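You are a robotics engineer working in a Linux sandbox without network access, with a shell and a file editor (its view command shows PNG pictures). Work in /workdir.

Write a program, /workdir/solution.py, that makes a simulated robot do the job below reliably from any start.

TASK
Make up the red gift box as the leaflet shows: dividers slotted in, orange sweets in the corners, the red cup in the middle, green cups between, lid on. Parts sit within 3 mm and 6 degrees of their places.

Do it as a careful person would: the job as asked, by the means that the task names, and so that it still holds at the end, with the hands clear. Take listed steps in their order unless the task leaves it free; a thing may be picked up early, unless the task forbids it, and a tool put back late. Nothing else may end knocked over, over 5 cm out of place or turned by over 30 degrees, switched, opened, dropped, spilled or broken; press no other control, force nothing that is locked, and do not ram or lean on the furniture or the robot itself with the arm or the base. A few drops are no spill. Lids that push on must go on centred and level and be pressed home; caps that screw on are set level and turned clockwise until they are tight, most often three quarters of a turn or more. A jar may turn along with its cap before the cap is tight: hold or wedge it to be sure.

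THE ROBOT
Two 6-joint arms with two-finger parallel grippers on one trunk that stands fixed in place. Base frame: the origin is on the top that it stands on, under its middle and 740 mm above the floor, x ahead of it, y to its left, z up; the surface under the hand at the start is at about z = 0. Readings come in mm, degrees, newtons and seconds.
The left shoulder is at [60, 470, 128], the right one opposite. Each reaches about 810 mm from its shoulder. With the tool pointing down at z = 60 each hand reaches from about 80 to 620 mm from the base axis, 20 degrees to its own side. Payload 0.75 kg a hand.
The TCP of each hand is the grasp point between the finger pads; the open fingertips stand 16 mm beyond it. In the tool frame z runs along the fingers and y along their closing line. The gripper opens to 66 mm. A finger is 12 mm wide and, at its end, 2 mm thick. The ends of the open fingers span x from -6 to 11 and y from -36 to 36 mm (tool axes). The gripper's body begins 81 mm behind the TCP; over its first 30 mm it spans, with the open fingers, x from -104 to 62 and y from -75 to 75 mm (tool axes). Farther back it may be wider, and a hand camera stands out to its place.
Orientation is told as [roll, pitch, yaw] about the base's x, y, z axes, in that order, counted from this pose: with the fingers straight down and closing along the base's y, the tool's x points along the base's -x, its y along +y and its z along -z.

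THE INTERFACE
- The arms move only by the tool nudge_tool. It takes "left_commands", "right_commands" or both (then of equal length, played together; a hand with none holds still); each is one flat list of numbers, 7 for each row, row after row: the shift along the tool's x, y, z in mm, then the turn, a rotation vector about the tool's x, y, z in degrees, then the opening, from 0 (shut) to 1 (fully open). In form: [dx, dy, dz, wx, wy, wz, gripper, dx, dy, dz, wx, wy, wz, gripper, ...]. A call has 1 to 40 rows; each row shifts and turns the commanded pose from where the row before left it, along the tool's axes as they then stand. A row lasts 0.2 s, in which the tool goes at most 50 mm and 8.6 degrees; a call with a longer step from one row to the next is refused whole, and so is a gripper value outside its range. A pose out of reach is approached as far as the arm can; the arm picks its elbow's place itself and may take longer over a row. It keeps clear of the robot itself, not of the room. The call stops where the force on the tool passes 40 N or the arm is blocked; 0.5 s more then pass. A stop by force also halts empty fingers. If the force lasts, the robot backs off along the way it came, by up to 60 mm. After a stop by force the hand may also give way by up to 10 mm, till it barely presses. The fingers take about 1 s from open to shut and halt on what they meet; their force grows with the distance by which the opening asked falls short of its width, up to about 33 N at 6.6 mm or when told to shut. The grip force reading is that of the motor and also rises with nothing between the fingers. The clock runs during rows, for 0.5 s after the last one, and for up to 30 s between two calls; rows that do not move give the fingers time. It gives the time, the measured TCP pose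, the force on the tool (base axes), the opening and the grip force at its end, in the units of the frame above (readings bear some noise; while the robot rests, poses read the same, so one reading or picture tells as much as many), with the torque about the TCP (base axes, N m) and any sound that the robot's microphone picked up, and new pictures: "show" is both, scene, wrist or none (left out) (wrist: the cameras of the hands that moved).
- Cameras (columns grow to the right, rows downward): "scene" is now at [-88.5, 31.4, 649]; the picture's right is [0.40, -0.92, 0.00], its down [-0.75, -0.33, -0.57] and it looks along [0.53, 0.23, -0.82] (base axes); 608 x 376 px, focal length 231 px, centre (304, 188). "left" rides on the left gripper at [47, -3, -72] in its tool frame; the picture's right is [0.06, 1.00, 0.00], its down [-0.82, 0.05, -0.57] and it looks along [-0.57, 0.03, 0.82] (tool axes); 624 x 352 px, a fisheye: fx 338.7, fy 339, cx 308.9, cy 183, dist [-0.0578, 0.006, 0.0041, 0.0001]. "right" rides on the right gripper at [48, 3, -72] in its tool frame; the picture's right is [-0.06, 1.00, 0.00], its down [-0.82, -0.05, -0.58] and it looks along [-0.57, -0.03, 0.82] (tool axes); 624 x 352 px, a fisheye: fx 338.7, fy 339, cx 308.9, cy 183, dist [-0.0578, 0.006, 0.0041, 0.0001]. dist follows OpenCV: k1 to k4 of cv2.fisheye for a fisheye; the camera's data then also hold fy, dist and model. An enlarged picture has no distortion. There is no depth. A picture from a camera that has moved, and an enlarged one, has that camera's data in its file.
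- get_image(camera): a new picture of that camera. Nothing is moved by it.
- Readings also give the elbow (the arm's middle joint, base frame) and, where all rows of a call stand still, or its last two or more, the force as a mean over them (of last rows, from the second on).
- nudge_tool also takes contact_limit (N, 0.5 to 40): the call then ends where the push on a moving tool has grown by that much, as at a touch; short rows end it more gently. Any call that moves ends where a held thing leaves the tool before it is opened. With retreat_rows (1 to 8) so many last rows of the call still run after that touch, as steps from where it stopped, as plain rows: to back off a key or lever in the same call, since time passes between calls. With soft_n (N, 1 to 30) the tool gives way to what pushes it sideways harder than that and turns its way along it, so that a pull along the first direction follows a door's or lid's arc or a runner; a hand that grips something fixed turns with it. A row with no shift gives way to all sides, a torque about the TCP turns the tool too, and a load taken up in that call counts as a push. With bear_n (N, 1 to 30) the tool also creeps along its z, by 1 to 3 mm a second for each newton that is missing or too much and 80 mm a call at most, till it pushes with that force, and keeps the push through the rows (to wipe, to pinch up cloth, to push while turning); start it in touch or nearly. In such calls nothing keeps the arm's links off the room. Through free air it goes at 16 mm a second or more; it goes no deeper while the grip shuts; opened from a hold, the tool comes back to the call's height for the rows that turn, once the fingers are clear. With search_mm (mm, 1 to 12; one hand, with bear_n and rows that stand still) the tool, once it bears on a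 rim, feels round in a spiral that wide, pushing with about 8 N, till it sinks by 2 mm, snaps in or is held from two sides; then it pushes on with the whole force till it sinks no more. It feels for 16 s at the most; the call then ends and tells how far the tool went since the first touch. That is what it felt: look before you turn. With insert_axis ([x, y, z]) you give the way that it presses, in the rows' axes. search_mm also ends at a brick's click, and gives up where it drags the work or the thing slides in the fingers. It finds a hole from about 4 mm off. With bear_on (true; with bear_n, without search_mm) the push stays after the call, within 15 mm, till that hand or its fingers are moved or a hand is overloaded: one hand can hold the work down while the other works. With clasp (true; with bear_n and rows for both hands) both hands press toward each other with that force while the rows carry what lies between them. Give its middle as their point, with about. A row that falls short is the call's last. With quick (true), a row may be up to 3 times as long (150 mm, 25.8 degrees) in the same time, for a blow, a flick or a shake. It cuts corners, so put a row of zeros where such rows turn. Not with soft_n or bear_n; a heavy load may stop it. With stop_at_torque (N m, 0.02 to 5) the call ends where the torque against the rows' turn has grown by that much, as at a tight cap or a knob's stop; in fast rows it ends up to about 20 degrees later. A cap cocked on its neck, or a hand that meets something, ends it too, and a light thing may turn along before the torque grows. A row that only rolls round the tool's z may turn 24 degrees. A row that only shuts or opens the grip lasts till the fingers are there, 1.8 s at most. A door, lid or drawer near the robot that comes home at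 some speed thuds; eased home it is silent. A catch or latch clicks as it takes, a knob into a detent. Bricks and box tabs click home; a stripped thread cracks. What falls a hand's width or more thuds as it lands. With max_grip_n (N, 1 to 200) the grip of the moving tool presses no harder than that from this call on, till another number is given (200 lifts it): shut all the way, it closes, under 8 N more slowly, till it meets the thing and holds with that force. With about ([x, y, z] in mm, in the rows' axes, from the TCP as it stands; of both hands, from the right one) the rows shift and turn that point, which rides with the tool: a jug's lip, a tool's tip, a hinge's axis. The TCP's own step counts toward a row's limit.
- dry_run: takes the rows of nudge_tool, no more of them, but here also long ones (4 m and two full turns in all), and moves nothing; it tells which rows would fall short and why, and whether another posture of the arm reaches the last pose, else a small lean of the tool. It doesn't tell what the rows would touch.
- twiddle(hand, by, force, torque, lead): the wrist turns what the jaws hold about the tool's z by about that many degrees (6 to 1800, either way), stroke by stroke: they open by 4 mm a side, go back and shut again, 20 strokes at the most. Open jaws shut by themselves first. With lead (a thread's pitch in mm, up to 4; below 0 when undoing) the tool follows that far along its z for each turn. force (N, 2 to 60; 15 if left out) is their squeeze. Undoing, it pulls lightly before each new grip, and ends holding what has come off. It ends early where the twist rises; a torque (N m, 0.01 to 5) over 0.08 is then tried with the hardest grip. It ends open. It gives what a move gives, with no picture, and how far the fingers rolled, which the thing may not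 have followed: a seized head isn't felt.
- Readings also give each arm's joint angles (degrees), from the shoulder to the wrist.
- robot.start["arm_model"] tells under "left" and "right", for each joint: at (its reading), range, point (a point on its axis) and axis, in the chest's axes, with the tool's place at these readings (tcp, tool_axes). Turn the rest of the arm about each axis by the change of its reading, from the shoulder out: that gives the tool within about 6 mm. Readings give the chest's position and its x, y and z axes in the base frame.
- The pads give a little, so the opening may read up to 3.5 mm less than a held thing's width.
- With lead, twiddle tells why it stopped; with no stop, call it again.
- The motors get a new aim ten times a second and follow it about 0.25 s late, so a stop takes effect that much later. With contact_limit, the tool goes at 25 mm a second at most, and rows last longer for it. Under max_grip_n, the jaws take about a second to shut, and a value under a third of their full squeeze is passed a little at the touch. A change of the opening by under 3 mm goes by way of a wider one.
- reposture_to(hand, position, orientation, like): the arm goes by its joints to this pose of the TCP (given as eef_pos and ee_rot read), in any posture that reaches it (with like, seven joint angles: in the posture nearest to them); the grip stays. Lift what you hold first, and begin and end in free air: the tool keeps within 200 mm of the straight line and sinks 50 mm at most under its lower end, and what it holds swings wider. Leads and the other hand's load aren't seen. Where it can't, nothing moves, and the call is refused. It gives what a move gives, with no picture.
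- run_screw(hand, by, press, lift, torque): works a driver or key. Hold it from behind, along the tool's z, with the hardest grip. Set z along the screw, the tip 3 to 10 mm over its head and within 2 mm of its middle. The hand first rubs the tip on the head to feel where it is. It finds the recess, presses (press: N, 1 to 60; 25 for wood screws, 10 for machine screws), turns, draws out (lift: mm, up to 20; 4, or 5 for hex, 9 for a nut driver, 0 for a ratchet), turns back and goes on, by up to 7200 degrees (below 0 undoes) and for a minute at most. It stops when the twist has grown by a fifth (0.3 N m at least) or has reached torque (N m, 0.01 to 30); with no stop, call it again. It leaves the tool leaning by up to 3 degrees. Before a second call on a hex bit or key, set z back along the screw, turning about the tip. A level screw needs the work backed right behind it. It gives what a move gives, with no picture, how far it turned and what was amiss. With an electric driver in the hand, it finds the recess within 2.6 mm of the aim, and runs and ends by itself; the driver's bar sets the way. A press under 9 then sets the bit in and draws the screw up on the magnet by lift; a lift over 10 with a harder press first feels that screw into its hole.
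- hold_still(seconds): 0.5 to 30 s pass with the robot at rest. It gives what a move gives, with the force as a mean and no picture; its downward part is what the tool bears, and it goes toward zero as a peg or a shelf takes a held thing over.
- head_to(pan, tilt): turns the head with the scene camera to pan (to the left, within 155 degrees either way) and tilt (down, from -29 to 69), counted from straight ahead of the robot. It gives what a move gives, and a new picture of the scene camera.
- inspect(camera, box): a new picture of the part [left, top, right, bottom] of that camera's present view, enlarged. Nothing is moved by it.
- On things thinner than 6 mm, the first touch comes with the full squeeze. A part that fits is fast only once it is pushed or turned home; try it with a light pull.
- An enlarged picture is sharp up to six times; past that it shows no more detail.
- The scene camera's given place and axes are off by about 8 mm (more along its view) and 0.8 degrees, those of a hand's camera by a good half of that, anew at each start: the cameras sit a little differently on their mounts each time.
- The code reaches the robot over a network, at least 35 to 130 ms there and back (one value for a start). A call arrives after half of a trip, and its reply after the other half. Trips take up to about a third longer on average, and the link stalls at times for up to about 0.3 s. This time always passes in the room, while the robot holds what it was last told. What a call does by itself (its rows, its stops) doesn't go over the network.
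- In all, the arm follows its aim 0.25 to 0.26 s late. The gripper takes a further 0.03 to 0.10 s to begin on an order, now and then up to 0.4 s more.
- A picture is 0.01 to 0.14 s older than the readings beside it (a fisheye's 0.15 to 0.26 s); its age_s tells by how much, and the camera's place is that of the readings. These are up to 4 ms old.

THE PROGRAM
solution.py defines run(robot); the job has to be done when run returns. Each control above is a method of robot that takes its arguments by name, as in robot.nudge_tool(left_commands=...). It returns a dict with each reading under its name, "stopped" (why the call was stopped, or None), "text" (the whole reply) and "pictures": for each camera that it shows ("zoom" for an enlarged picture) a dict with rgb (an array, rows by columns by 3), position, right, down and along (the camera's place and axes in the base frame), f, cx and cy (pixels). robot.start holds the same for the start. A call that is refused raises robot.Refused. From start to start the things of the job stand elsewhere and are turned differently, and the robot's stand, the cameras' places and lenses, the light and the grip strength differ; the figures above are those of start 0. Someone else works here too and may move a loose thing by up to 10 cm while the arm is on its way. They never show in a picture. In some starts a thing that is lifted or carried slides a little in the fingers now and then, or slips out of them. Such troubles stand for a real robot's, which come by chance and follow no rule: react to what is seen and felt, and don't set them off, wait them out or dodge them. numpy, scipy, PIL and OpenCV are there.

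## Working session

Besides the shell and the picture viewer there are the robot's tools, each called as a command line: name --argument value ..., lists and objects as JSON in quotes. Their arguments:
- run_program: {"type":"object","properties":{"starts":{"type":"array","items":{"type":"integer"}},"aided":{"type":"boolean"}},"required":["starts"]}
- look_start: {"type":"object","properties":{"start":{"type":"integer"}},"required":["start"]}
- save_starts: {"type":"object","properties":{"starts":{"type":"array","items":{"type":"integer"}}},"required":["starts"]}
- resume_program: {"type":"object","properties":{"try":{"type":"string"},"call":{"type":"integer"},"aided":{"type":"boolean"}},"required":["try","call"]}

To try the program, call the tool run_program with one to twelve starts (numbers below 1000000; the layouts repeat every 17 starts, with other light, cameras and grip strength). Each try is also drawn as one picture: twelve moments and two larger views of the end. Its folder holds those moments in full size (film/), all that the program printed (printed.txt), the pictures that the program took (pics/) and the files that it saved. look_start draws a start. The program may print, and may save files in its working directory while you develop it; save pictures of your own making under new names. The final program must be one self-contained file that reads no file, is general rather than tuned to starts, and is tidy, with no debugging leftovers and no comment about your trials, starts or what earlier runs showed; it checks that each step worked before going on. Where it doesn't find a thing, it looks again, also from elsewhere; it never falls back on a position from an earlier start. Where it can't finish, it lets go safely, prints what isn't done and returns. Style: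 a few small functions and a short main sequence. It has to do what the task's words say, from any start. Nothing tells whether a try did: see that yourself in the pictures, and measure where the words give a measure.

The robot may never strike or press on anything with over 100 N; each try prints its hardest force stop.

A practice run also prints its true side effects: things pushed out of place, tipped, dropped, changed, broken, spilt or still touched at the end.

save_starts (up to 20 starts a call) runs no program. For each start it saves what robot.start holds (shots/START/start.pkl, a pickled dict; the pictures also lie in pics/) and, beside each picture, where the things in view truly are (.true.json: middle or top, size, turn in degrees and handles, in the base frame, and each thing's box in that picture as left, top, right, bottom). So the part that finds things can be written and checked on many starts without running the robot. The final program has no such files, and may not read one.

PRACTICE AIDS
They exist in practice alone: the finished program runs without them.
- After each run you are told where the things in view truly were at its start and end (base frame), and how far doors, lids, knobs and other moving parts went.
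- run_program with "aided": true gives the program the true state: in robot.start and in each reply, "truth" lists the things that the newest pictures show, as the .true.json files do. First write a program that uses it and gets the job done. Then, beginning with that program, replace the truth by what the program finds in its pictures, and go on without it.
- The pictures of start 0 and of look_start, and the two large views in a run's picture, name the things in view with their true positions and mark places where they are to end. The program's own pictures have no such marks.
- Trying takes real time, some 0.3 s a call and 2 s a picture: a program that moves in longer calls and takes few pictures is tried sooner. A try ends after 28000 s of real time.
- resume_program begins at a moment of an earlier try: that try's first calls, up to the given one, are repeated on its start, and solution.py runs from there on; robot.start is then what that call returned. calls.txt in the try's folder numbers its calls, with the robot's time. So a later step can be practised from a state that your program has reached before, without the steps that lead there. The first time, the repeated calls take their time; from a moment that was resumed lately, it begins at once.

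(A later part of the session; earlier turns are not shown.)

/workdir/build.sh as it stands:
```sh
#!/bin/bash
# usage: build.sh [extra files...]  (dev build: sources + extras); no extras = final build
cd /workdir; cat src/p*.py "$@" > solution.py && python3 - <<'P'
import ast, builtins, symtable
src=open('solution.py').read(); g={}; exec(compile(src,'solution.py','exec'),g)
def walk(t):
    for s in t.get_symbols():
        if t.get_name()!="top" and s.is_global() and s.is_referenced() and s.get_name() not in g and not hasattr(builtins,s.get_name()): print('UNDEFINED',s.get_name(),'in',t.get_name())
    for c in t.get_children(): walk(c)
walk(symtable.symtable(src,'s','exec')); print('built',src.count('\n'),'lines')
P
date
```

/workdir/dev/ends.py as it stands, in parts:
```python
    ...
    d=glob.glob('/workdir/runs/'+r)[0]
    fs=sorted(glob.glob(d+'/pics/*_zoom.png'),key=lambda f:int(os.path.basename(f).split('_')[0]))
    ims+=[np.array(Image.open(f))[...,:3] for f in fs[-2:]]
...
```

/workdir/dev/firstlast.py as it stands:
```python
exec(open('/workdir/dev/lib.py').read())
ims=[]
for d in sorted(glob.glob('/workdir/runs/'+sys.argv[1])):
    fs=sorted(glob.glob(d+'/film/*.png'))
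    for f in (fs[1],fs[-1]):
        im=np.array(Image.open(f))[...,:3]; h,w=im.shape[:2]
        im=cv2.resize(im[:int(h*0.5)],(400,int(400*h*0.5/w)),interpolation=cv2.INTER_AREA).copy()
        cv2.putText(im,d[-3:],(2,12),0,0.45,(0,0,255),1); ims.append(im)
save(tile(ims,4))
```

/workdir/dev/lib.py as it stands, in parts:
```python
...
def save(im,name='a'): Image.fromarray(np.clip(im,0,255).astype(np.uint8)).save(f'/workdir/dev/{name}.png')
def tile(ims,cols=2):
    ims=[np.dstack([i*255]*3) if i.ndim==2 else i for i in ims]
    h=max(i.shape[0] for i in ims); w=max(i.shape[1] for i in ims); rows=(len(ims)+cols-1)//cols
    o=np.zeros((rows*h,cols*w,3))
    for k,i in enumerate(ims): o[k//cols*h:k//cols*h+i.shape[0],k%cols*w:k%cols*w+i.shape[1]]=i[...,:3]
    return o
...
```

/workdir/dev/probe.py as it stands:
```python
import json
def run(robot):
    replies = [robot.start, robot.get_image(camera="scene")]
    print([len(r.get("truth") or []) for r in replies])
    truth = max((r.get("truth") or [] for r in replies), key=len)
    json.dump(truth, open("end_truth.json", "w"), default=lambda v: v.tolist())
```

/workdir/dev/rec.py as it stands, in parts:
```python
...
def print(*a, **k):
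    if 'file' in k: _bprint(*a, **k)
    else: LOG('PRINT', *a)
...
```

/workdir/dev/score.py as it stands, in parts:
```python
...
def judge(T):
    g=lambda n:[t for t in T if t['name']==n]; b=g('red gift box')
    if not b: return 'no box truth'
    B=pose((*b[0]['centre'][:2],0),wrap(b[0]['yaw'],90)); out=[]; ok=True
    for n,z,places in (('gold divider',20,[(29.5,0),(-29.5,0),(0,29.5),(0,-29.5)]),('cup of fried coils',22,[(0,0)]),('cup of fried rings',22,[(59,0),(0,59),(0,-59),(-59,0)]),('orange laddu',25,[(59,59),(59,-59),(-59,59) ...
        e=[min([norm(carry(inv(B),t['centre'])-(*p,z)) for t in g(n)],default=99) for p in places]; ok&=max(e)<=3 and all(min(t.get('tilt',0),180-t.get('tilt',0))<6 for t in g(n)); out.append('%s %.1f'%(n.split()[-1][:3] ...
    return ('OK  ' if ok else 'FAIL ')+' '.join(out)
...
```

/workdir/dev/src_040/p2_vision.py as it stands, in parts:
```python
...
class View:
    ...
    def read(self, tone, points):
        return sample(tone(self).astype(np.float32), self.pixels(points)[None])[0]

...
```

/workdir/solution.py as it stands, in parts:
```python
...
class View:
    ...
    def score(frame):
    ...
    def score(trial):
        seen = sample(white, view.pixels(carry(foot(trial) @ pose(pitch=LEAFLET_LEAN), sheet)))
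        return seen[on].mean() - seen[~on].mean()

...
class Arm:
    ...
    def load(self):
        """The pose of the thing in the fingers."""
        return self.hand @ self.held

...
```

run_program --starts '[512,513,514,515,516,517,518,519,520,523,524,526]'

```text
start 512: the program ran to its end; ended at 1053 s after 728 calls; force stops 0; side effects: none; picture: runs/048_start512/film.png
truly, at the start (base frame, mm): red gift box middle [305.0, 61.0, 26.0], turned -94.0 degrees; gold divider middle [275.0, 295.0, 22.0], turned -96.0 degrees; gold divider middle [311.0, 292.0, 22.0], turned -96.0 degrees; gold divider middle [347.0, 288.0, 22.0], turned -96.0 degrees; gold divider middle [383.0, 284.0, 22.0], turned -96.0 degrees; orange laddu middle [129.0, -140.0, 19.0], turned -68.0 degrees; orange laddu middle [159.0, -293.0, 19.0], turned 19.0 degrees; orange laddu middle [262.0, -252.0, 23.0], turned 179.0 degrees; orange laddu middle [427.0, -111.0, 23.0], turned 133.0 degrees; cup of fried rings middle [99.0, -45.0, 16.0], turned 172.0 degrees; cup of fried rings middle [466.0, -378.0, 16.0], turned -9.0 degrees; cup of fried rings middle [407.0, -274.0, 20.0], turned 168.0 degrees; cup of fried rings middle [327.0, -231.0, 20.0], turned -118.0 degrees; cup of fried coils middle [404.0, -197.0, 20.0], turned 28.0 degrees; window lid middle [539.0, 267.0, 17.0], turned -90.0 degrees; square steel tray middle [342.0, -185.0, 6.0], turned -95.0 degrees
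truly, at the end (base frame, mm): red gift box middle [303.0, 62.0, 26.0], turned -93.0 degrees; gold divider middle [332.0, 61.0, 20.0], turned -93.0 degrees; gold divider middle [274.0, 64.0, 20.0], turned -93.0 degrees; gold divider middle [304.0, 92.0, 20.0], turned -3.0 degrees; gold divider middle [301.0, 33.0, 20.0], turned -3.0 degrees; orange laddu middle [365.0, 118.0, 25.0], turned 95.0 degrees; orange laddu middle [248.0, 125.0, 25.0], turned -75.0 degrees; orange laddu middle [357.0, 1.0, 25.0], turned -74.0 degrees; orange laddu middle [240.0, 7.0, 25.0], turned 68.0 degrees; cup of fried rings middle [306.0, 122.0, 22.0], turned 9.0 degrees; cup of fried rings middle [244.0, 67.0, 22.0], turned 168.0 degrees; cup of fried rings middle [299.0, 2.0, 22.0], turned -171.0 degrees; cup of fried rings middle [362.0, 58.0, 22.0], turned 30.0 degrees; cup of fried coils middle [302.0, 61.0, 22.0], turned -126.0 degrees; window lid middle [303.0, 61.0, 63.0], turned -93.0 degrees; brass barrel middle [335.0, -415.0, 57.0], turned -90.0 degrees

start 513: the program ran to its end; ended at 931 s after 672 calls; force stops 0; side effects: none; picture: runs/048_start513/film.png
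truly, at the start (base frame, mm): red gift box middle [325.0, -9.0, 26.0], turned -89.0 degrees; gold divider middle [211.0, 236.0, 22.0], turned -94.0 degrees; gold divider middle [247.0, 233.0, 22.0], turned -94.0 degrees; gold divider middle [283.0, 231.0, 22.0], turned -94.0 degrees; gold divider middle [319.0, 228.0, 22.0], turned -94.0 degrees; orange laddu middle [119.0, -24.0, 19.0], turned -166.0 degrees; orange laddu middle [285.0, -201.0, 23.0], turned 38.0 degrees; orange laddu middle [122.0, -208.0, 19.0], turned 150.0 degrees; orange laddu middle [150.0, -109.0, 19.0], turned 94.0 degrees; cup of fried rings middle [79.0, -310.0, 16.0], turned 37.0 degrees; cup of fried rings middle [281.0, -283.0, 20.0], turned -30.0 degrees; cup of fried rings middle [383.0, -175.0, 20.0], turned 11.0 degrees; cup of fried rings middle [382.0, -248.0, 20.0], turned 58.0 degrees; cup of fried coils middle [466.0, -400.0, 16.0], turned 130.0 degrees; window lid middle [519.0, 205.0, 17.0], turned -91.0 degrees; brass barrel middle [335.0, -465.0, 57.0], turned -90.0 degrees
truly, at the end (base frame, mm): red gift box middle [326.0, -8.0, 26.0], turned -89.0 degrees; gold divider middle [354.0, -8.0, 20.0], turned -89.0 degrees; gold divider middle [296.0, -9.0, 20.0], turned -89.0 degrees; gold divider middle [324.0, 21.0, 20.0], turned 1.0 degrees; gold divider middle [326.0, -38.0, 20.0], turned 2.0 degrees; orange laddu middle [267.0, -68.0, 25.0], turned 175.0 degrees; orange laddu middle [265.0, 50.0, 25.0], turned -44.0 degrees; orange laddu middle [386.0, -66.0, 25.0], turned -118.0 degrees; orange laddu middle [383.0, 52.0, 25.0], turned -115.0 degrees; cup of fried rings middle [267.0, -10.0, 22.0], turned -43.0 degrees; cup of fried rings middle [385.0, -8.0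, 22.0], turned 137.0 degrees; cup of fried rings middle [324.0, 50.0, 22.0], turned -122.0 degrees; cup of fried rings middle [327.0, -67.0, 22.0], turned -15.0 degrees; cup of fried coils middle [326.0, -10.0, 22.0], turned 146.0 degrees; window lid middle [326.0, -9.0, 63.0], turned -88.0 degrees; brass barrel middle [335.0, -465.0, 57.0], turned -90.0 degrees
orange sweet: the orange sweet does not stand where it was seen

start 514: the program ran to its end; ended at 889 s after 660 calls; force stops 0; side effects: none; picture: runs/048_start514/film.png
truly, at the start (base frame, mm): red gift box middle [305.0, 45.0, 26.0], turned -90.0 degrees; gold divider middle [132.0, 283.0, 22.0], turned -109.0 degrees; gold divider middle [166.0, 271.0, 22.0], turned -109.0 degrees; gold divider middle [200.0, 260.0, 22.0], turned -109.0 degrees; gold divider middle [234.0, 248.0, 22.0], turned -109.0 degrees; orange laddu middle [240.0, -114.0, 23.0], turned 90.0 degrees; orange laddu middle [240.0, -187.0, 23.0], turned 137.0 degrees; orange laddu middle [453.0, -348.0, 19.0], turned -1.0 degrees; orange laddu middle [140.0, 16.0, 19.0], turned -129.0 degrees; cup of fried rings middle [383.0, -247.0, 20.0], turned -53.0 degrees; cup of fried rings middle [159.0, -278.0, 16.0], turned 48.0 degrees; cup of fried rings middle [161.0, 131.0, 16.0], turned 169.0 degrees; cup of fried rings middle [277.0, -260.0, 20.0], turned -140.0 degrees; cup of fried coils middle [70.0, -57.0, 16.0], turned -175.0 degrees; window lid middle [511.0, 288.0, 17.0], turned -91.0 degrees; brass barrel middle [335.0, -415.0, 57.0], turned -90.0 degrees
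truly, at the end (base frame, mm): red gift box middle [305.0, 43.0, 26.0], turned -90.0 degrees; gold divider middle [334.0, 43.0, 20.0], turned -90.0 degrees; gold divider middle [275.0, 43.0, 20.0], turned -90.0 degrees; gold divider middle [305.0, 73.0, 20.0], turned 0.0 degrees; gold divider middle [304.0, 14.0, 20.0], turned 0.0 degrees; orange laddu middle [363.0, -16.0, 25.0], turned 141.0 degrees; orange laddu middle [364.0, 102.0, 25.0], turned -48.0 degrees; orange laddu middle [246.0, -15.0, 25.0], turned -79.0 degrees; orange laddu middle [246.0, 102.0, 25.0], turned -86.0 degrees; cup of fried rings middle [245.0, 43.0, 22.0], turned 135.0 degrees; cup of fried rings middle [364.0, 43.0, 22.0], turned -147.0 degrees; cup of fried rings middle [304.0, 103.0, 22.0], turned 155.0 degrees; cup of fried rings middle [305.0, -16.0, 22.0], turned -96.0 degrees; cup of fried coils middle [304.0, 43.0, 22.0], turned 125.0 degrees; window lid middle [306.0, 42.0, 63.0], turned -90.0 degrees; brass barrel middle [335.0, -415.0, 57.0], turned -90.0 degrees

start 515: the program ran to its end; ended at 960 s after 647 calls; force stops 0; side effects: none; picture: runs/048_start515/film.png
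truly, at the start (base frame, mm): red gift box middle [323.0, -12.0, 26.0], turned -90.0 degrees; gold divider middle [168.0, 239.0, 22.0], turned -100.0 degrees; gold divider middle [204.0, 233.0, 22.0], turned -100.0 degrees; gold divider middle [239.0, 227.0, 22.0], turned -100.0 degrees; gold divider middle [275.0, 220.0, 22.0], turned -100.0 degrees; orange laddu middle [94.0, -67.0, 19.0], turned -121.0 degrees; orange laddu middle [240.0, -237.0, 23.0], turned 137.0 degrees; orange laddu middle [499.0, -392.0, 19.0], turned 146.0 degrees; orange laddu middle [111.0, 79.0, 19.0], turned 63.0 degrees; cup of fried rings middle [108.0, -348.0, 16.0], turned 145.0 degrees; cup of fried rings middle [63.0, -268.0, 16.0], turned -117.0 degrees; cup of fried rings middle [357.0, -170.0, 20.0], turned 161.0 degrees; cup of fried rings middle [386.0, -237.0, 20.0], turned 59.0 degrees; cup of fried coils middle [97.0, -164.0, 16.0], turned -49.0 degrees; window lid middle [471.0, 232.0, 17.0], turned -176.0 degrees; square steel tray middle [313.0, -237.0, 6.0], turned -90.0 degrees
truly, at the end (base frame, mm): red gift box middle [323.0, -13.0, 26.0], turned -90.0 degrees; gold divider middle [352.0, -13.0, 20.0], turned -90.0 degrees; gold divider middle [294.0, -12.0, 20.0], turned -90.0 degrees; gold divider middle [323.0, 17.0, 20.0], turned 0.0 degrees; gold divider middle [323.0, -42.0, 20.0], turned 0.0 degrees; orange laddu middle [265.0, 46.0, 25.0], turned 178.0 degrees; orange laddu middle [383.0, 46.0, 25.0], turned -43.0 degrees; orange laddu middle [264.0, -72.0, 25.0], turned 62.0 degrees; orange laddu middle [381.0, -72.0, 25.0], turned -132.0 degrees; cup of fried rings middle [265.0, -13.0, 22.0], turned -121.0 degrees; cup of fried rings middle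 [324.0, -73.0, 22.0], turned -101.0 degrees; cup of fried rings middle [383.0, -13.0, 22.0], turned -63.0 degrees; cup of fried rings middle [324.0, 45.0, 22.0], turned -106.0 degrees; cup of fried coils middle [324.0, -13.0, 22.0], turned 71.0 degrees; window lid middle [324.0, -13.0, 63.0], turned 180.0 degrees; brass barrel middle [335.0, -465.0, 57.0], turned -90.0 degrees

start 516: the program ran to its end; ended at 939 s after 643 calls; force stops 0; side effects: none; picture: runs/048_start516/film.png
truly, at the start (base frame, mm): red gift box middle [344.0, -2.0, 26.0], turned -87.0 degrees; gold divider middle [213.0, 224.0, 22.0], turned -85.0 degrees; gold divider middle [249.0, 228.0, 22.0], turned -85.0 degrees; gold divider middle [285.0, 231.0, 22.0], turned -85.0 degrees; gold divider middle [321.0, 234.0, 22.0], turned -85.0 degrees; orange laddu middle [92.0, -49.0, 19.0], turned -63.0 degrees; orange laddu middle [309.0, -239.0, 23.0], turned 131.0 degrees; orange laddu middle [473.0, -412.0, 19.0], turned 11.0 degrees; orange laddu middle [45.0, -256.0, 19.0], turned 163.0 degrees; cup of fried rings middle [76.0, -133.0, 16.0], turned -133.0 degrees; cup of fried rings middle [313.0, -310.0, 20.0], turned -35.0 degrees; cup of fried rings middle [278.0, -151.0, 20.0], turned -132.0 degrees; cup of fried rings middle [386.0, -237.0, 20.0], turned 59.0 degrees; cup of fried coils middle [386.0, -310.0, 20.0], turned 106.0 degrees; window lid middle [465.0, 225.0, 17.0], turned -93.0 degrees; divider rack middle [267.0, 229.0, 9.0], turned -85.0 degrees
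truly, at the end (base frame, mm): red gift box middle [342.0, -3.0, 26.0], turned -87.0 degrees; gold divider middle [371.0, -1.0, 20.0], turned -87.0 degrees; gold divider middle [313.0, -4.0, 20.0], turned -87.0 degrees; gold divider middle [343.0, -32.0, 20.0], turned 3.0 degrees; gold divider middle [341.0, 26.0, 20.0], turned 3.0 degrees; orange laddu middle [403.0, -58.0, 25.0], turned 61.0 degrees; orange laddu middle [397.0, 60.0, 25.0], turned -56.0 degrees; orange laddu middle [286.0, -65.0, 25.0], turned -55.0 degrees; orange laddu middle [280.0, 53.0, 25.0], turned 105.0 degrees; cup of fried rings middle [283.0, -6.0, 22.0], turned 137.0 degrees; cup of fried rings middle [345.0, -62.0, 22.0], turned 27.0 degrees; cup of fried rings middle [401.0, 1.0, 22.0], turned 16.0 degrees; cup of fried rings middle [340.0, 56.0, 22.0], turned 124.0 degrees; cup of fried coils middle [342.0, -4.0, 22.0], turned 4.0 degrees; window lid middle [343.0, -3.0, 63.0], turned -87.0 degrees; brass barrel middle [335.0, -465.0, 57.0], turned -90.0 degrees

start 517: the program ran to its end; ended at 895 s after 651 calls; force stops 0; side effects: none; picture: runs/048_start517/film.png
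truly, at the start (base frame, mm): red gift box middle [290.0, 61.0, 26.0], turned -89.0 degrees; gold divider middle [133.0, 285.0, 22.0], turned -95.0 degrees; gold divider middle [169.0, 282.0, 22.0], turned -95.0 degrees; gold divider middle [205.0, 279.0, 22.0], turned -95.0 degrees; gold divider middle [240.0, 276.0, 22.0], turned -95.0 degrees; orange laddu middle [126.0, 18.0, 19.0], turned -27.0 degrees; orange laddu middle [51.0, -166.0, 19.0], turned 99.0 degrees; orange laddu middle [147.0, -50.0, 19.0], turned 98.0 degrees; orange laddu middle [437.0, -6.0, 19.0], turned -81.0 degrees; cup of fried rings middle [238.0, -194.0, 20.0], turned 40.0 degrees; cup of fried rings middle [359.0, -114.0, 20.0], turned -82.0 degrees; cup of fried rings middle [460.0, -322.0, 16.0], turned -83.0 degrees; cup of fried rings middle [153.0, -144.0, 16.0], turned 139.0 degrees; cup of fried coils middle [386.0, -260.0, 20.0], turned 106.0 degrees; window lid middle [472.0, 287.0, 17.0], turned -91.0 degrees; square steel tray middle [313.0, -187.0, 6.0], turned -90.0 degrees
truly, at the end (base frame, mm): red gift box middle [289.0, 58.0, 26.0], turned -89.0 degrees; gold divider middle [319.0, 59.0, 20.0], turned -89.0 degrees; gold divider middle [260.0, 58.0, 20.0], turned -89.0 degrees; gold divider middle [289.0, 87.0, 20.0], turned 1.0 degrees; gold divider middle [290.0, 28.0, 20.0], turned 1.0 degrees; orange laddu middle [233.0, -2.0, 25.0], turned 33.0 degrees; orange laddu middle [349.0, 2.0, 25.0], turned -136.0 degrees; orange laddu middle [230.0, 115.0, 25.0], turned 150.0 degrees; orange laddu middle [347.0, 117.0, 25.0], turned -30.0 degrees; cup of fried rings middle [349.0, 59.0, 22.0], turned -169.0 degrees; cup of fried rings middle [291.0, 0.0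, 22.0], turned -50.0 degrees; cup of fried rings middle [231.0, 56.0, 22.0], turned 99.0 degrees; cup of fried rings middle [288.0, 117.0, 22.0], turned -71.0 degrees; cup of fried coils middle [289.0, 59.0, 22.0], turned -43.0 degrees; window lid middle [290.0, 58.0, 63.0], turned -88.0 degrees; brass barrel middle [335.0, -415.0, 57.0], turned -90.0 degrees

start 518: the program ran to its end; ended at 1000 s after 718 calls; force stops 0; side effects: none; picture: runs/048_start518/film.png
truly, at the start (base frame, mm): red gift box middle [318.0, 67.0, 26.0], turned -90.0 degrees; gold divider middle [163.0, 261.0, 22.0], turned -73.0 degrees; gold divider middle [197.0, 272.0, 22.0], turned -73.0 degrees; gold divider middle [232.0, 282.0, 22.0], turned -73.0 degrees; gold divider middle [266.0, 293.0, 22.0], turned -73.0 degrees; orange laddu middle [150.0, 102.0, 19.0], turned -99.0 degrees; orange laddu middle [113.0, -268.0, 19.0], turned -63.0 degrees; orange laddu middle [240.0, -188.0, 23.0], turned -162.0 degrees; orange laddu middle [102.0, -1.0, 19.0], turned 118.0 degrees; cup of fried rings middle [249.0, -124.0, 20.0], turned -19.0 degrees; cup of fried rings middle [376.0, -185.0, 20.0], turned -176.0 degrees; cup of fried rings middle [461.0, -77.0, 16.0], turned -85.0 degrees; cup of fried rings middle [77.0, -191.0, 16.0], turned 119.0 degrees; cup of fried coils middle [490.0, -357.0, 16.0], turned -109.0 degrees; window lid middle [470.0, 283.0, 17.0], turned -93.0 degrees; square steel tray middle [313.0, -187.0, 6.0], turned -90.0 degrees
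truly, at the end (base frame, mm): red gift box middle [318.0, 66.0, 26.0], turned -90.0 degrees; gold divider middle [349.0, 66.0, 20.0], turned -90.0 degrees; gold divider middle [289.0, 66.0, 20.0], turned -90.0 degrees; gold divider middle [318.0, 95.0, 20.0], turned 0.0 degrees; gold divider middle [319.0, 37.0, 20.0], turned 0.0 degrees; orange laddu middle [376.0, 125.0, 25.0], turned 157.0 degrees; orange laddu middle [261.0, 6.0, 25.0], turned -5.0 degrees; orange laddu middle [260.0, 124.0, 25.0], turned 159.0 degrees; orange laddu middle [378.0, 8.0, 25.0], turned -107.0 degrees; cup of fried rings middle [378.0, 66.0, 22.0], turned 146.0 degrees; cup of fried rings middle [319.0, 125.0, 22.0], turned 81.0 degrees; cup of fried rings middle [260.0, 66.0, 22.0], turned 84.0 degrees; cup of fried rings middle [319.0, 7.0, 22.0], turned -131.0 degrees; cup of fried coils middle [319.0, 67.0, 22.0], turned -19.0 degrees; window lid middle [319.0, 66.0, 63.0], turned -90.0 degrees; brass barrel middle [335.0, -415.0, 57.0], turned -90.0 degrees

start 519: the program ran to its end; ended at 966 s after 664 calls; force stops 0; side effects: none; picture: runs/048_start519/film.png
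truly, at the start (base frame, mm): 
truly, at the end (base frame, mm): red gift box middle [262.0, 7.0, 26.0], turned -95.0 degrees; gold divider middle [232.0, 9.0, 20.0], turned -95.0 degrees; gold divider middle [291.0, 4.0, 20.0], turned -95.0 degrees; gold divider middle [259.0, -23.0, 20.0], turned -5.0 degrees; gold divider middle [264.0, 36.0, 20.0], turned -5.0 degrees; orange laddu middle [326.0, 59.0, 25.0], turned -156.0 degrees; orange laddu middle [198.0, -47.0, 25.0], turned -13.0 degrees; orange laddu middle [208.0, 70.0, 25.0], turned 73.0 degrees; orange laddu middle [316.0, -56.0, 25.0], turned 108.0 degrees; cup of fried rings middle [322.0, 1.0, 22.0], turned -20.0 degrees; cup of fried rings middle [267.0, 65.0, 22.0], turned -160.0 degrees; cup of fried rings middle [204.0, 12.0, 22.0], turned -25.0 degrees; cup of fried rings middle [257.0, -53.0, 22.0], turned -49.0 degrees; cup of fried coils middle [262.0, 6.0, 22.0], turned 83.0 degrees; window lid middle [263.0, 6.0, 63.0], turned -95.0 degrees; brass barrel middle [335.0, -465.0, 57.0], turned -90.0 degrees

start 520: the program ran to its end; ended at 918 s after 662 calls; force stops 0; side effects: none; picture: runs/048_start520/film.png
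truly, at the start (base frame, mm): red gift box middle [323.0, -10.0, 26.0], turned -87.0 degrees; gold divider middle [177.0, 231.0, 22.0], turned -82.0 degrees; gold divider middle [213.0, 235.0, 22.0], turned -82.0 degrees; gold divider middle [249.0, 240.0, 22.0], turned -82.0 degrees; gold divider middle [285.0, 245.0, 22.0], turned -82.0 degrees; orange laddu middle [240.0, -164.0, 23.0], turned 90.0 degrees; orange laddu middle [133.0, -74.0, 19.0], turned 94.0 degrees; orange laddu middle [70.0, -213.0, 19.0], turned 4.0 degrees; orange laddu middle [313.0, -164.0, 23.0], turned -129.0 degrees; cup of fried rings middle [249.0, -282.0, 20.0], turned -4.0 degrees; cup of fried rings middle [145.0, -284.0, 16.0], turned -170.0 degrees; cup of fried rings middle [386.0, -164.0, 20.0], turned 12.0 degrees; cup of fried rings middle [386.0, -237.0, 20.0], turned 59.0 degrees; cup of fried coils middle [435.0, -371.0, 16.0], turned -92.0 degrees; window lid middle [465.0, 225.0, 17.0], turned -90.0 degrees; divider rack middle [231.0, 238.0, 9.0], turned -82.0 degrees
truly, at the end (base frame, mm): red gift box middle [323.0, -9.0, 26.0], turned -86.0 degrees; gold divider middle [352.0, -7.0, 20.0], turned -86.0 degrees; gold divider middle [293.0, -11.0, 20.0], turned -86.0 degrees; gold divider middle [320.0, 20.0, 20.0], turned 4.0 degrees; gold divider middle [324.0, -39.0, 20.0], turned 4.0 degrees; orange laddu middle [384.0, -64.0, 25.0], turned -100.0 degrees; orange laddu middle [376.0, 53.0, 25.0], turned -96.0 degrees; orange laddu middle [267.0, -71.0, 25.0], turned 38.0 degrees; orange laddu middle [260.0, 46.0, 25.0], turned 99.0 degrees; cup of fried rings middle [318.0, 49.0, 22.0], turned 164.0 degrees; cup of fried rings middle [381.0, -4.0,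 22.0], turned -7.0 degrees; cup of fried rings middle [263.0, -13.0, 22.0], turned 137.0 degrees; cup of fried rings middle [326.0, -68.0, 22.0], turned 92.0 degrees; cup of fried coils middle [322.0, -9.0, 22.0], turned -73.0 degrees; window lid middle [324.0, -9.0, 63.0], turned -86.0 degrees; brass barrel middle [335.0, -465.0, 57.0], turned -90.0 degrees

start 523: the program ran to its end; ended at 1058 s after 758 calls; force stops 0; side effects: none; picture: runs/048_start523/film.png
truly, at the start (base frame, mm): 
truly, at the end (base frame, mm): red gift box middle [341.0, 2.0, 26.0], turned -83.0 degrees; gold divider middle [370.0, 5.0, 20.0], turned -83.0 degrees; gold divider middle [312.0, -2.0, 20.0], turned -83.0 degrees; gold divider middle [338.0, 31.0, 20.0], turned 7.0 degrees; gold divider middle [345.0, -27.0, 20.0], turned 7.0 degrees; orange laddu middle [391.0, 66.0, 25.0], turned 48.0 degrees; orange laddu middle [406.0, -50.0, 25.0], turned 177.0 degrees; orange laddu middle [290.0, -64.0, 25.0], turned 159.0 degrees; orange laddu middle [277.0, 54.0, 25.0], turned 61.0 degrees; cup of fried rings middle [349.0, -56.0, 22.0], turned 38.0 degrees; cup of fried rings middle [282.0, -6.0, 22.0], turned -49.0 degrees; cup of fried rings middle [400.0, 10.0, 22.0], turned 88.0 degrees; cup of fried rings middle [334.0, 60.0, 22.0], turned -155.0 degrees; cup of fried coils middle [341.0, 2.0, 22.0], turned 38.0 degrees; window lid middle [342.0, 2.0, 63.0], turned -83.0 degrees; brass barrel middle [335.0, -465.0, 57.0], turned -90.0 degrees
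orange sweet: stopped in row 10 (right hand): the held thing left the tool; the commanded pose is now the measured one

start 524: the program ran to its end; ended at 920 s after 627 calls; force stops 0; side effects: none; picture: runs/048_start524/film.png
truly, at the start (base frame, mm): red gift box middle [310.0, 51.0, 26.0], turned -85.0 degrees; gold divider middle [136.0, 264.0, 22.0], turned -88.0 degrees; gold divider middle [172.0, 265.0, 22.0], turned -88.0 degrees; gold divider middle [208.0, 266.0, 22.0], turned -88.0 degrees; gold divider middle [244.0, 267.0, 22.0], turned -88.0 degrees; orange laddu middle [128.0, 56.0, 19.0], turned -177.0 degrees; orange laddu middle [85.0, -84.0, 19.0], turned -104.0 degrees; orange laddu middle [88.0, -262.0, 19.0], turned 77.0 degrees; orange laddu middle [340.0, -138.0, 23.0], turned -128.0 degrees; cup of fried rings middle [340.0, -243.0, 20.0], turned -43.0 degrees; cup of fried rings middle [268.0, -198.0, 20.0], turned -61.0 degrees; cup of fried rings middle [413.0, -136.0, 20.0], turned 13.0 degrees; cup of fried rings middle [414.0, -209.0, 20.0], turned 60.0 degrees; cup of fried coils middle [415.0, -282.0, 20.0], turned 107.0 degrees; window lid middle [473.0, 285.0, 17.0], turned -95.0 degrees; square steel tray middle [341.0, -210.0, 6.0], turned -89.0 degrees
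truly, at the end (base frame, mm):

start 526: the program ran to its end; ended at 917 s after 645 calls; force stops 0; side effects: none; picture: runs/048_start526/film.png
truly, at the start (base frame, mm): red gift box middle [255.0, -5.0, 26.0], turned -90.0 degrees; gold divider middle [67.0, 227.0, 22.0], turned -104.0 degrees; gold divider middle [101.0, 218.0, 22.0], turned -104.0 degrees; gold divider middle [136.0, 209.0, 22.0], turned -104.0 degrees; gold divider middle [171.0, 200.0, 22.0], turned -104.0 degrees; orange laddu middle [400.0, 13.0, 19.0], turned -174.0 degrees; orange laddu middle [67.0, -307.0, 19.0], turned 108.0 degrees; orange laddu middle [227.0, -172.0, 23.0], turned 161.0 degrees; orange laddu middle [80.0, -167.0, 19.0], turned -149.0 degrees; cup of fried rings middle [81.0, 66.0, 16.0], turned -153.0 degrees; cup of fried rings middle [263.0, -310.0, 20.0], turned -35.0 degrees; cup of fried rings middle [316.0, -151.0, 20.0], turned 72.0 degrees; cup of fried rings middle [300.0, -243.0, 20.0], turned 168.0 degrees; cup of fried coils middle [373.0, -411.0, 16.0], turned 105.0 degrees; window lid middle [436.0, 217.0, 17.0], turned -93.0 degrees; brass barrel middle [285.0, -465.0, 57.0], turned -90.0 degrees
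truly, at the end (base frame, mm):
```

```bash
cd /workdir && cat > dev/t97.py <<'E'
import numpy as np
D={
512:((303,62,-93),[(332,61),(274,64),(304,92),(301,33)],[(365,118),(248,125),(357,1),(240,7)],[(306,122),(244,67),(299,2),(362,58)],[(302,61)],[(303,61)]),
513:((326,-8,-89),[(354,-8),(296,-9),(324,21),(326,-38)],[(267,-68),(265,50),(386,-66),(383,52)],[(267,-10),(385,-8),(324,50),(327,-67)],[(326,-10)],[(326,-9)]),
514:((305,43,-90),[(334,43),(275,43),(305,73),(304,14)],[(363,-16),(364,102),(246,-15),(246,102)],[(245,43),(364,43),(304,103),(305,-16)],[(304,43)],[(306,42)]),
515:((323,-13,-90),[(352,-13),(294,-12),(323,17),(323,-42)],[(265,46),(383,46),(264,-72),(381,-72)],[(265,-13),(324,-73),(383,-13),(324,45)],[(324,-13)],[(324,-13)]),
516:((342,-3,-87),[(371,-1),(313,-4),(343,-32),(341,26)],[(403,-58),(397,60),(286,-65),(280,53)],[(283,-6),(345,-62),(401,1),(340,56)],[(342,-4)],[(343,-3)]),
517:((289,58,-89),[(319,59),(260,58),(289,87),(290,28)],[(233,-2),(349,2),(230,115),(347,117)],[(349,59),(291,0),(231,56),(288,117)],[(289,59)],[(290,58)]),
518:((318,66,-90),[(349,66),(289,66),(318,95),(319,37)],[(376,125),(261,6),(260,124),(378,8)],[(378,66),(319,125),(260,66),(319,7)],[(319,67)],[(319,66)]),
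519:((262,7,-95),[(232,9),(291,4),(259,-23),(264,36)],[(326,59),(198,-47),(208,70),(316,-56)],[(322,1),(267,65),(204,12),(257,-53)],[(262,6)],[(263,6)]),
520:((323,-9,-86),[(352,-7),(293,-11),(320,20),(324,-39)],[(384,-64),(376,53),(267,-71),(260,46)],[(318,49),(381,-4),(263,-13),(326,-68)],[(322,-9)],[(324,-9)]),
523:((341,2,-83),[(370,5),(312,-2),(338,31),(345,-27)],[(391,66),(406,-50),(290,-64),(277,54)],[(349,-56),(282,-6),(400,10),(334,60)],[(341,2)],[(342,2)]),
}
P=[[(29.5,0),(-29.5,0),(0,29.5),(0,-29.5)],[(59,59),(59,-59),(-59,59),(-59,-59)],[(59,0),(0,59),(0,-59),(-59,0)],[(0,0)],[(0,0)]]
for s,(b,*g) in D.items():
    a=np.radians(b[2]); R=np.array([[np.cos(a),np.sin(a)],[-np.sin(a),np.cos(a)]])
    print(s,' '.join('%s %.1f'%(n,max(min(np.linalg.norm(R@(np.array(q)-b[:2])-p) for q in qs) for p in ps)) for n,qs,ps in zip(('div','orange','green','red','lid'),g,P)))
E
python dev/t97.py; python - <<'E'
exec(open('/workdir/dev/lib.py').read())
ims=[]
for d in sorted(glob.glob('/workdir/runs/048*')):
    fs=sorted(glob.glob(d+'/pics/*_zoom.png'),key=lambda f:int(os.path.basename(f).split('_')[0]))
    im=np.array(Image.open(fs[-2]))[:,90:530,:3].copy(); cv2.putText(im,d[-3:],(2,20),0,0.7,(0,0,255),2); ims.append(im)
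save(tile(ims,4),'b')
E
python dev/firstlast.py '048*'
for s in 524 526; do echo $s; tail -48 runs/048_start$s/calls.txt | awk '{printf "%s:%s ", $1,substr($4,1,3)}'; echo; done
```

```text
512 div 0.8 orange 2.1 green 1.9 red 1.4 lid 1.0
513 div 1.6 orange 1.0 green 1.4 red 2.0 lid 1.0
514 div 1.1 orange 1.0 green 1.4 red 1.0 lid 1.4
515 div 1.1 orange 1.0 green 1.4 red 1.0 lid 1.0
516 div 0.7 orange 1.3 green 1.1 red 1.0 lid 1.0
517 div 0.7 orange 2.0 green 1.4 red 1.0 lid 1.0
518 div 1.5 orange 2.2 green 1.0 red 1.4 lid 1.0
519 div 0.8 orange 1.6 green 1.5 red 1.0 lid 1.4
520 div 1.2 orange 2.0 green 1.2 red 1.0 lid 1.0
523 div 0.7 orange 2.2 green 1.0 red 0.0 lid 1.0
524
580:nud 581:nud 582:rep 583:ins 584:nud 585:nud 586:get 587:nud 588:nud 589:nud 590:rep 591:ins 592:ins 593:ins 594:ins 595:nud 596:nud 597:get 598:nud 599:nud 600:nud 601:ins 602:nud 603:get 604:nud 605:nud 606:nud 607:nud 608:nud 609:ins 610:ins 611:nud 612:nud 613:nud 614:ins 615:ins 616:nud 617:nud 618:nud 619:nud 620:nud 621:nud 622:rep 623:ins 624:ins 625:nud 626:nud 627:rep 
526
598:get 599:nud 600:nud 601:nud 602:rep 603:ins 604:ins 605:ins 606:ins 607:nud 608:nud 609:get 610:nud 611:nud 612:nud 613:ins 614:nud 615:get 616:nud 617:nud 618:nud 619:nud 620:nud 621:ins 622:ins 623:nud 624:nud 625:nud 626:nud 627:nud 628:nud 629:nud 630:nud 631:nud 632:ins 633:ins 634:nud 635:nud 636:nud 637:nud 638:nud 639:nud 640:rep 641:ins 642:ins 643:nud 644:nud 645:rep 
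```

View /workdir/dev/b.png

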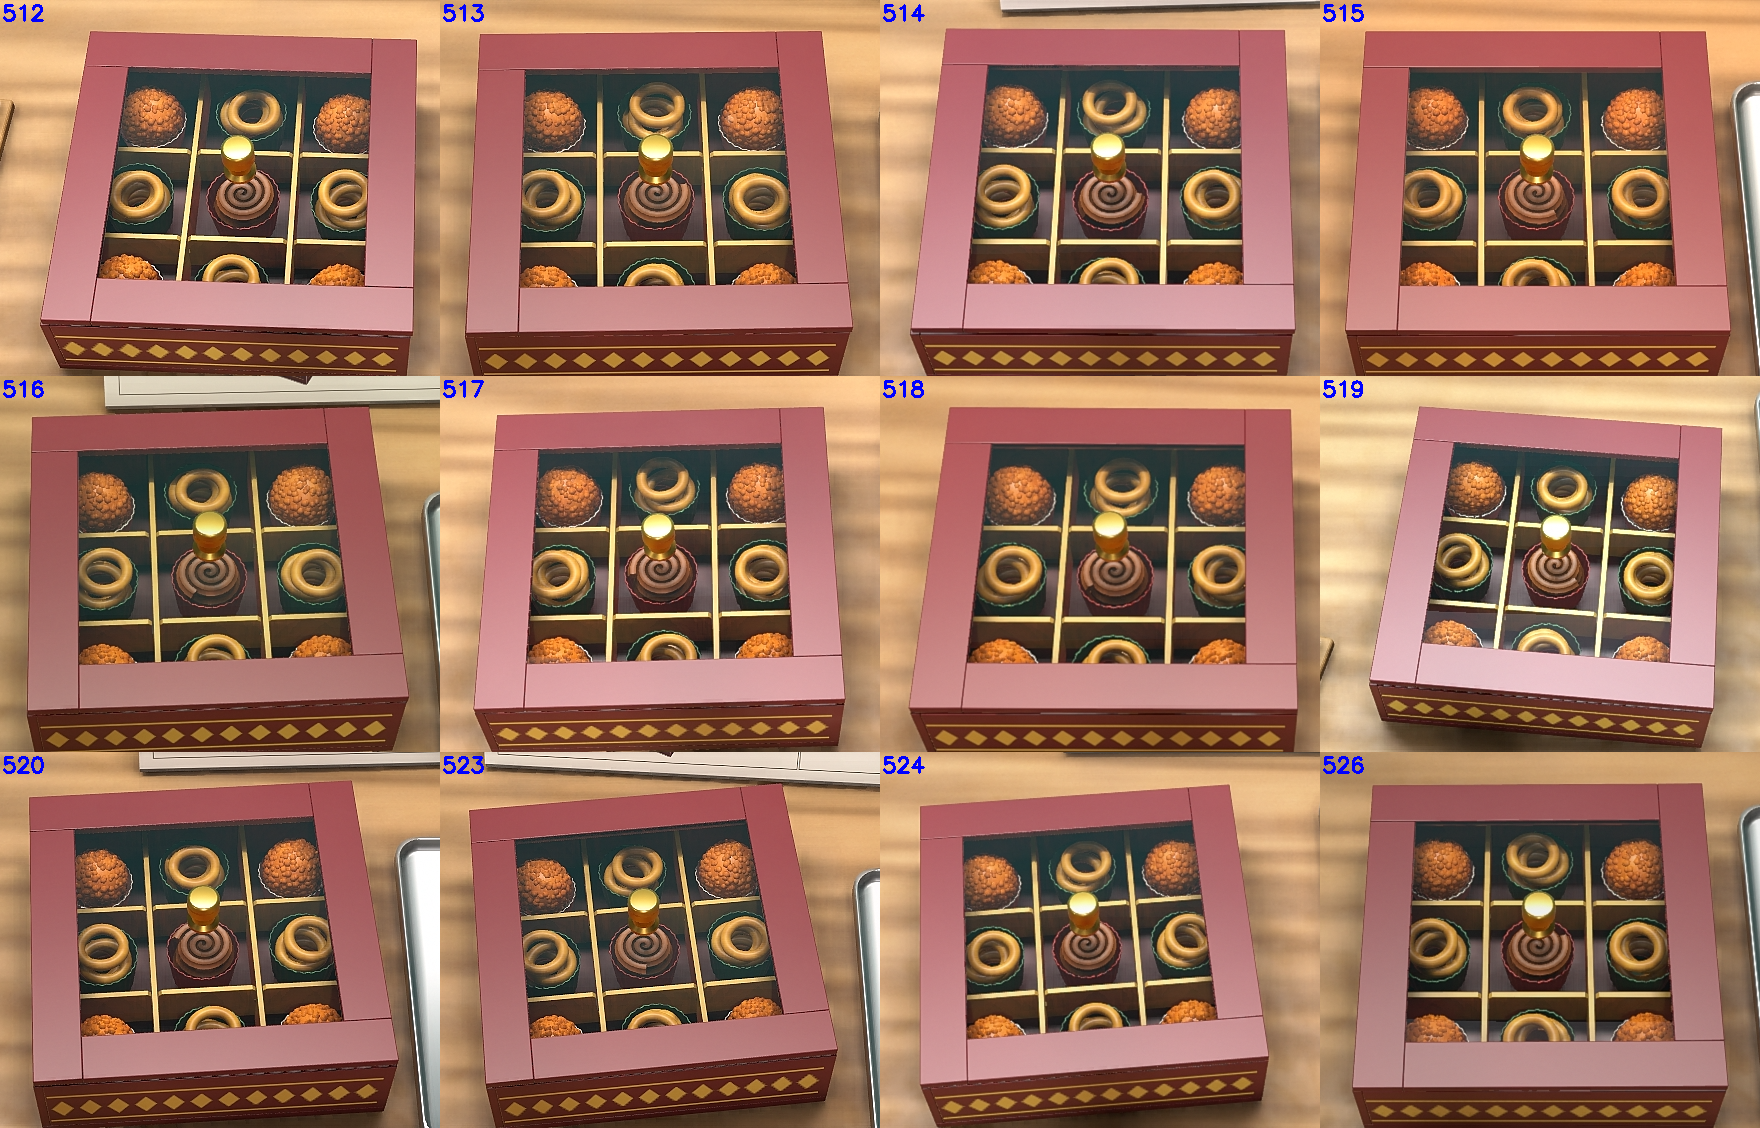

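View /workdir/dev/a.png

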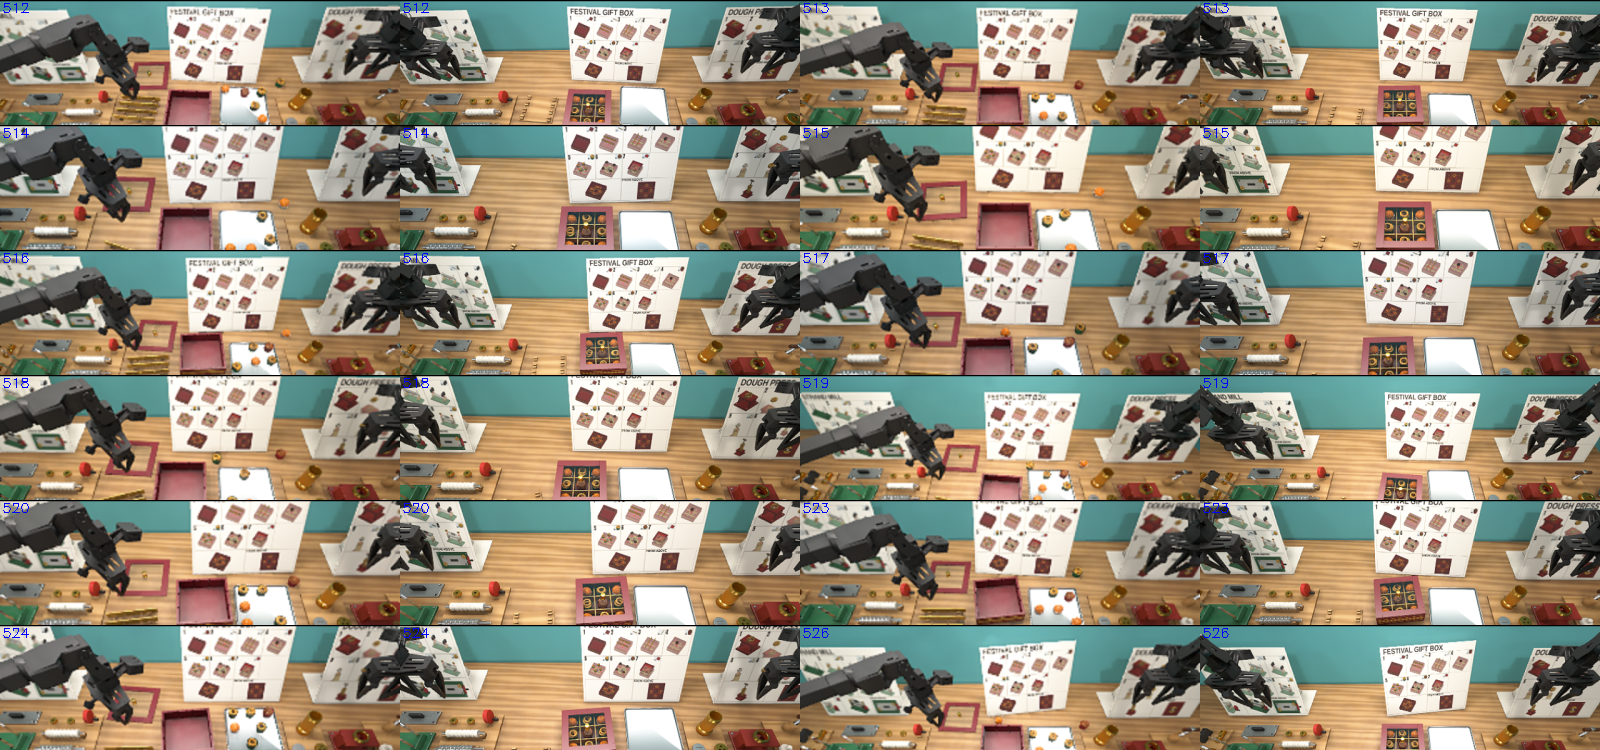

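```bash
cd /workdir && cp dev/probe.py solution.py
```

```text
(no output)
```

resume_program --try "048_start524" --call 594 --aided true

```text
start 524: the program ran to its end; ended at 869 s after 1 calls; force stops 0; side effects: none; picture: runs/049_start524/film.png
truly, at the start (base frame, mm): red gift box middle [310.0, 51.0, 26.0], turned -85.0 degrees; gold divider middle [136.0, 264.0, 22.0], turned -88.0 degrees; gold divider middle [172.0, 265.0, 22.0], turned -88.0 degrees; gold divider middle [208.0, 266.0, 22.0], turned -88.0 degrees; gold divider middle [244.0, 267.0, 22.0], turned -88.0 degrees; orange laddu middle [128.0, 56.0, 19.0], turned -177.0 degrees; orange laddu middle [85.0, -84.0, 19.0], turned -104.0 degrees; orange laddu middle [88.0, -262.0, 19.0], turned 77.0 degrees; orange laddu middle [340.0, -138.0, 23.0], turned -128.0 degrees; cup of fried rings middle [340.0, -243.0, 20.0], turned -43.0 degrees; cup of fried rings middle [268.0, -198.0, 20.0], turned -61.0 degrees; cup of fried rings middle [413.0, -136.0, 20.0], turned 13.0 degrees; cup of fried rings middle [414.0, -209.0, 20.0], turned 60.0 degrees; cup of fried coils middle [415.0, -282.0, 20.0], turned 107.0 degrees; window lid middle [473.0, 285.0, 17.0], turned -95.0 degrees; square steel tray middle [341.0, -210.0, 6.0], turned -89.0 degrees
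truly, at the end (base frame, mm): red gift box middle [310.0, 48.0, 26.0], turned -85.0 degrees; gold divider middle [339.0, 51.0, 20.0], turned -85.0 degrees; gold divider middle [281.0, 45.0, 20.0], turned -85.0 degrees; gold divider middle [307.0, 77.0, 20.0], turned 5.0 degrees; gold divider middle [312.0, 19.0, 20.0], turned 5.0 degrees; orange laddu middle [362.0, 113.0, 25.0], turned 114.0 degrees; orange laddu middle [256.0, -15.0, 25.0], turned -53.0 degrees; orange laddu middle [245.0, 101.0, 25.0], turned -19.0 degrees; orange laddu middle [373.0, -5.0, 25.0], turned -53.0 degrees; cup of fried rings middle [304.0, 107.0, 22.0], turned 68.0 degrees; cup of fried rings middle [369.0, 53.0, 22.0], turned 109.0 degrees; cup of fried rings middle [250.0, 42.0, 22.0], turned 167.0 degrees; cup of fried rings middle [315.0, -11.0, 22.0], turned 95.0 degrees; cup of fried coils middle [309.0, 48.0, 22.0], turned -141.0 degrees; window lid middle [473.0, 285.0, 17.0], turned -95.0 degrees; brass barrel middle [335.0, -415.0, 57.0], turned -90.0 degrees
[16, 16]
```

resume_program --try "048_start526" --call 606 --aided true

```text
start 526: the program ran to its end; ended at 859 s after 1 calls; force stops 0; side effects: none; picture: runs/050_start526/film.png
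truly, at the start (base frame, mm): red gift box middle [255.0, -5.0, 26.0], turned -90.0 degrees; gold divider middle [67.0, 227.0, 22.0], turned -104.0 degrees; gold divider middle [101.0, 218.0, 22.0], turned -104.0 degrees; gold divider middle [136.0, 209.0, 22.0], turned -104.0 degrees; gold divider middle [171.0, 200.0, 22.0], turned -104.0 degrees; orange laddu middle [400.0, 13.0, 19.0], turned -174.0 degrees; orange laddu middle [67.0, -307.0, 19.0], turned 108.0 degrees; orange laddu middle [227.0, -172.0, 23.0], turned 161.0 degrees; orange laddu middle [80.0, -167.0, 19.0], turned -149.0 degrees; cup of fried rings middle [81.0, 66.0, 16.0], turned -153.0 degrees; cup of fried rings middle [263.0, -310.0, 20.0], turned -35.0 degrees; cup of fried rings middle [316.0, -151.0, 20.0], turned 72.0 degrees; cup of fried rings middle [300.0, -243.0, 20.0], turned 168.0 degrees; cup of fried coils middle [373.0, -411.0, 16.0], turned 105.0 degrees; window lid middle [436.0, 217.0, 17.0], turned -93.0 degrees; brass barrel middle [285.0, -465.0, 57.0], turned -90.0 degrees
truly, at the end (base frame, mm): red gift box middle [255.0, -5.0, 26.0], turned -90.0 degrees; gold divider middle [225.0, -5.0, 20.0], turned -90.0 degrees; gold divider middle [284.0, -5.0, 20.0], turned -90.0 degrees; gold divider middle [255.0, -34.0, 20.0], turned 0.0 degrees; gold divider middle [255.0, 24.0, 20.0], turned 0.0 degrees; orange laddu middle [196.0, 53.0, 25.0], turned -45.0 degrees; orange laddu middle [197.0, -65.0, 25.0], turned 79.0 degrees; orange laddu middle [313.0, 53.0, 25.0], turned -52.0 degrees; orange laddu middle [312.0, -64.0, 25.0], turned -23.0 degrees; cup of fried rings middle [254.0, -64.0, 22.0], turned -93.0 degrees; cup of fried rings middle [254.0,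 54.0, 22.0], turned -154.0 degrees; cup of fried rings middle [196.0, -5.0, 22.0], turned -109.0 degrees; cup of fried rings middle [314.0, -5.0, 22.0], turned -131.0 degrees; cup of fried coils middle [254.0, -5.0, 22.0], turned 149.0 degrees; window lid middle [436.0, 217.0, 17.0], turned -93.0 degrees; brass barrel middle [285.0, -465.0, 57.0], turned -90.0 degrees
[16, 16]
```

```bash
cd /workdir && ./build.sh && md5sum solution.py dev/solution_041.py runs/048_start526/solution.py && python - <<'E'
__name__='x'
exec(open('/workdir/dev/score.py').read())
for f in sorted(glob.glob('runs/049*/end_truth.json')+glob.glob('runs/050*/end_truth.json')):
    print(f, judge(json.load(open(f))))
E
grep -nE "open\(|truth|pickle|json|TODO|debug" solution.py; head -20 solution.py
```

```text
built 1579 lines
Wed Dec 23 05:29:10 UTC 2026
bf5472e6f57b60ff3b3f84ba67b2bd2f  solution.py
bf5472e6f57b60ff3b3f84ba67b2bd2f  dev/solution_041.py
bf5472e6f57b60ff3b3f84ba67b2bd2f  runs/048_start526/solution.py
runs/049_start524/end_truth.json FAIL div 0.7 coi 1.0 rin 1.5 lad 2.0 lid 291.2
runs/050_start526/end_truth.json FAIL div 0.5 coi 1.0 rin 1.0 lad 2.0 lid 290.0
"""Make up the festival gift box in the leaflet's order: dividers, red cup, green cups, orange sweets, lid.

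Things are located by fitting their outlines to the edges in the pictures. The box's rim is the common
reference that ties the scene camera and both hands together. Lengths are in mm and angles in degrees;
a pose is a 4 x 4 matrix.
"""
from collections import namedtuple
from itertools import product

import cv2
import numpy as np
from numpy.linalg import inv, norm
from scipy.optimize import differential_evolution, least_squares
from scipy.spatial.transform import Rotation

BOX_HALF, LINING_HALF, RIM_Z, FLOOR_Z = 96.0, 87.15, 52.0, 6.0
GROOVE, GROOVE_MOUTH, CELL_PITCH = 29.5, 3.9, 59.0
DIVIDER_HALF = np.array([90.0, 1.5, 14.0])
RACK_Z = 22.0
LID_TOP_Z, LID_RIB, WINDOW_HALF = 11.0, 6.0, 70.0
```

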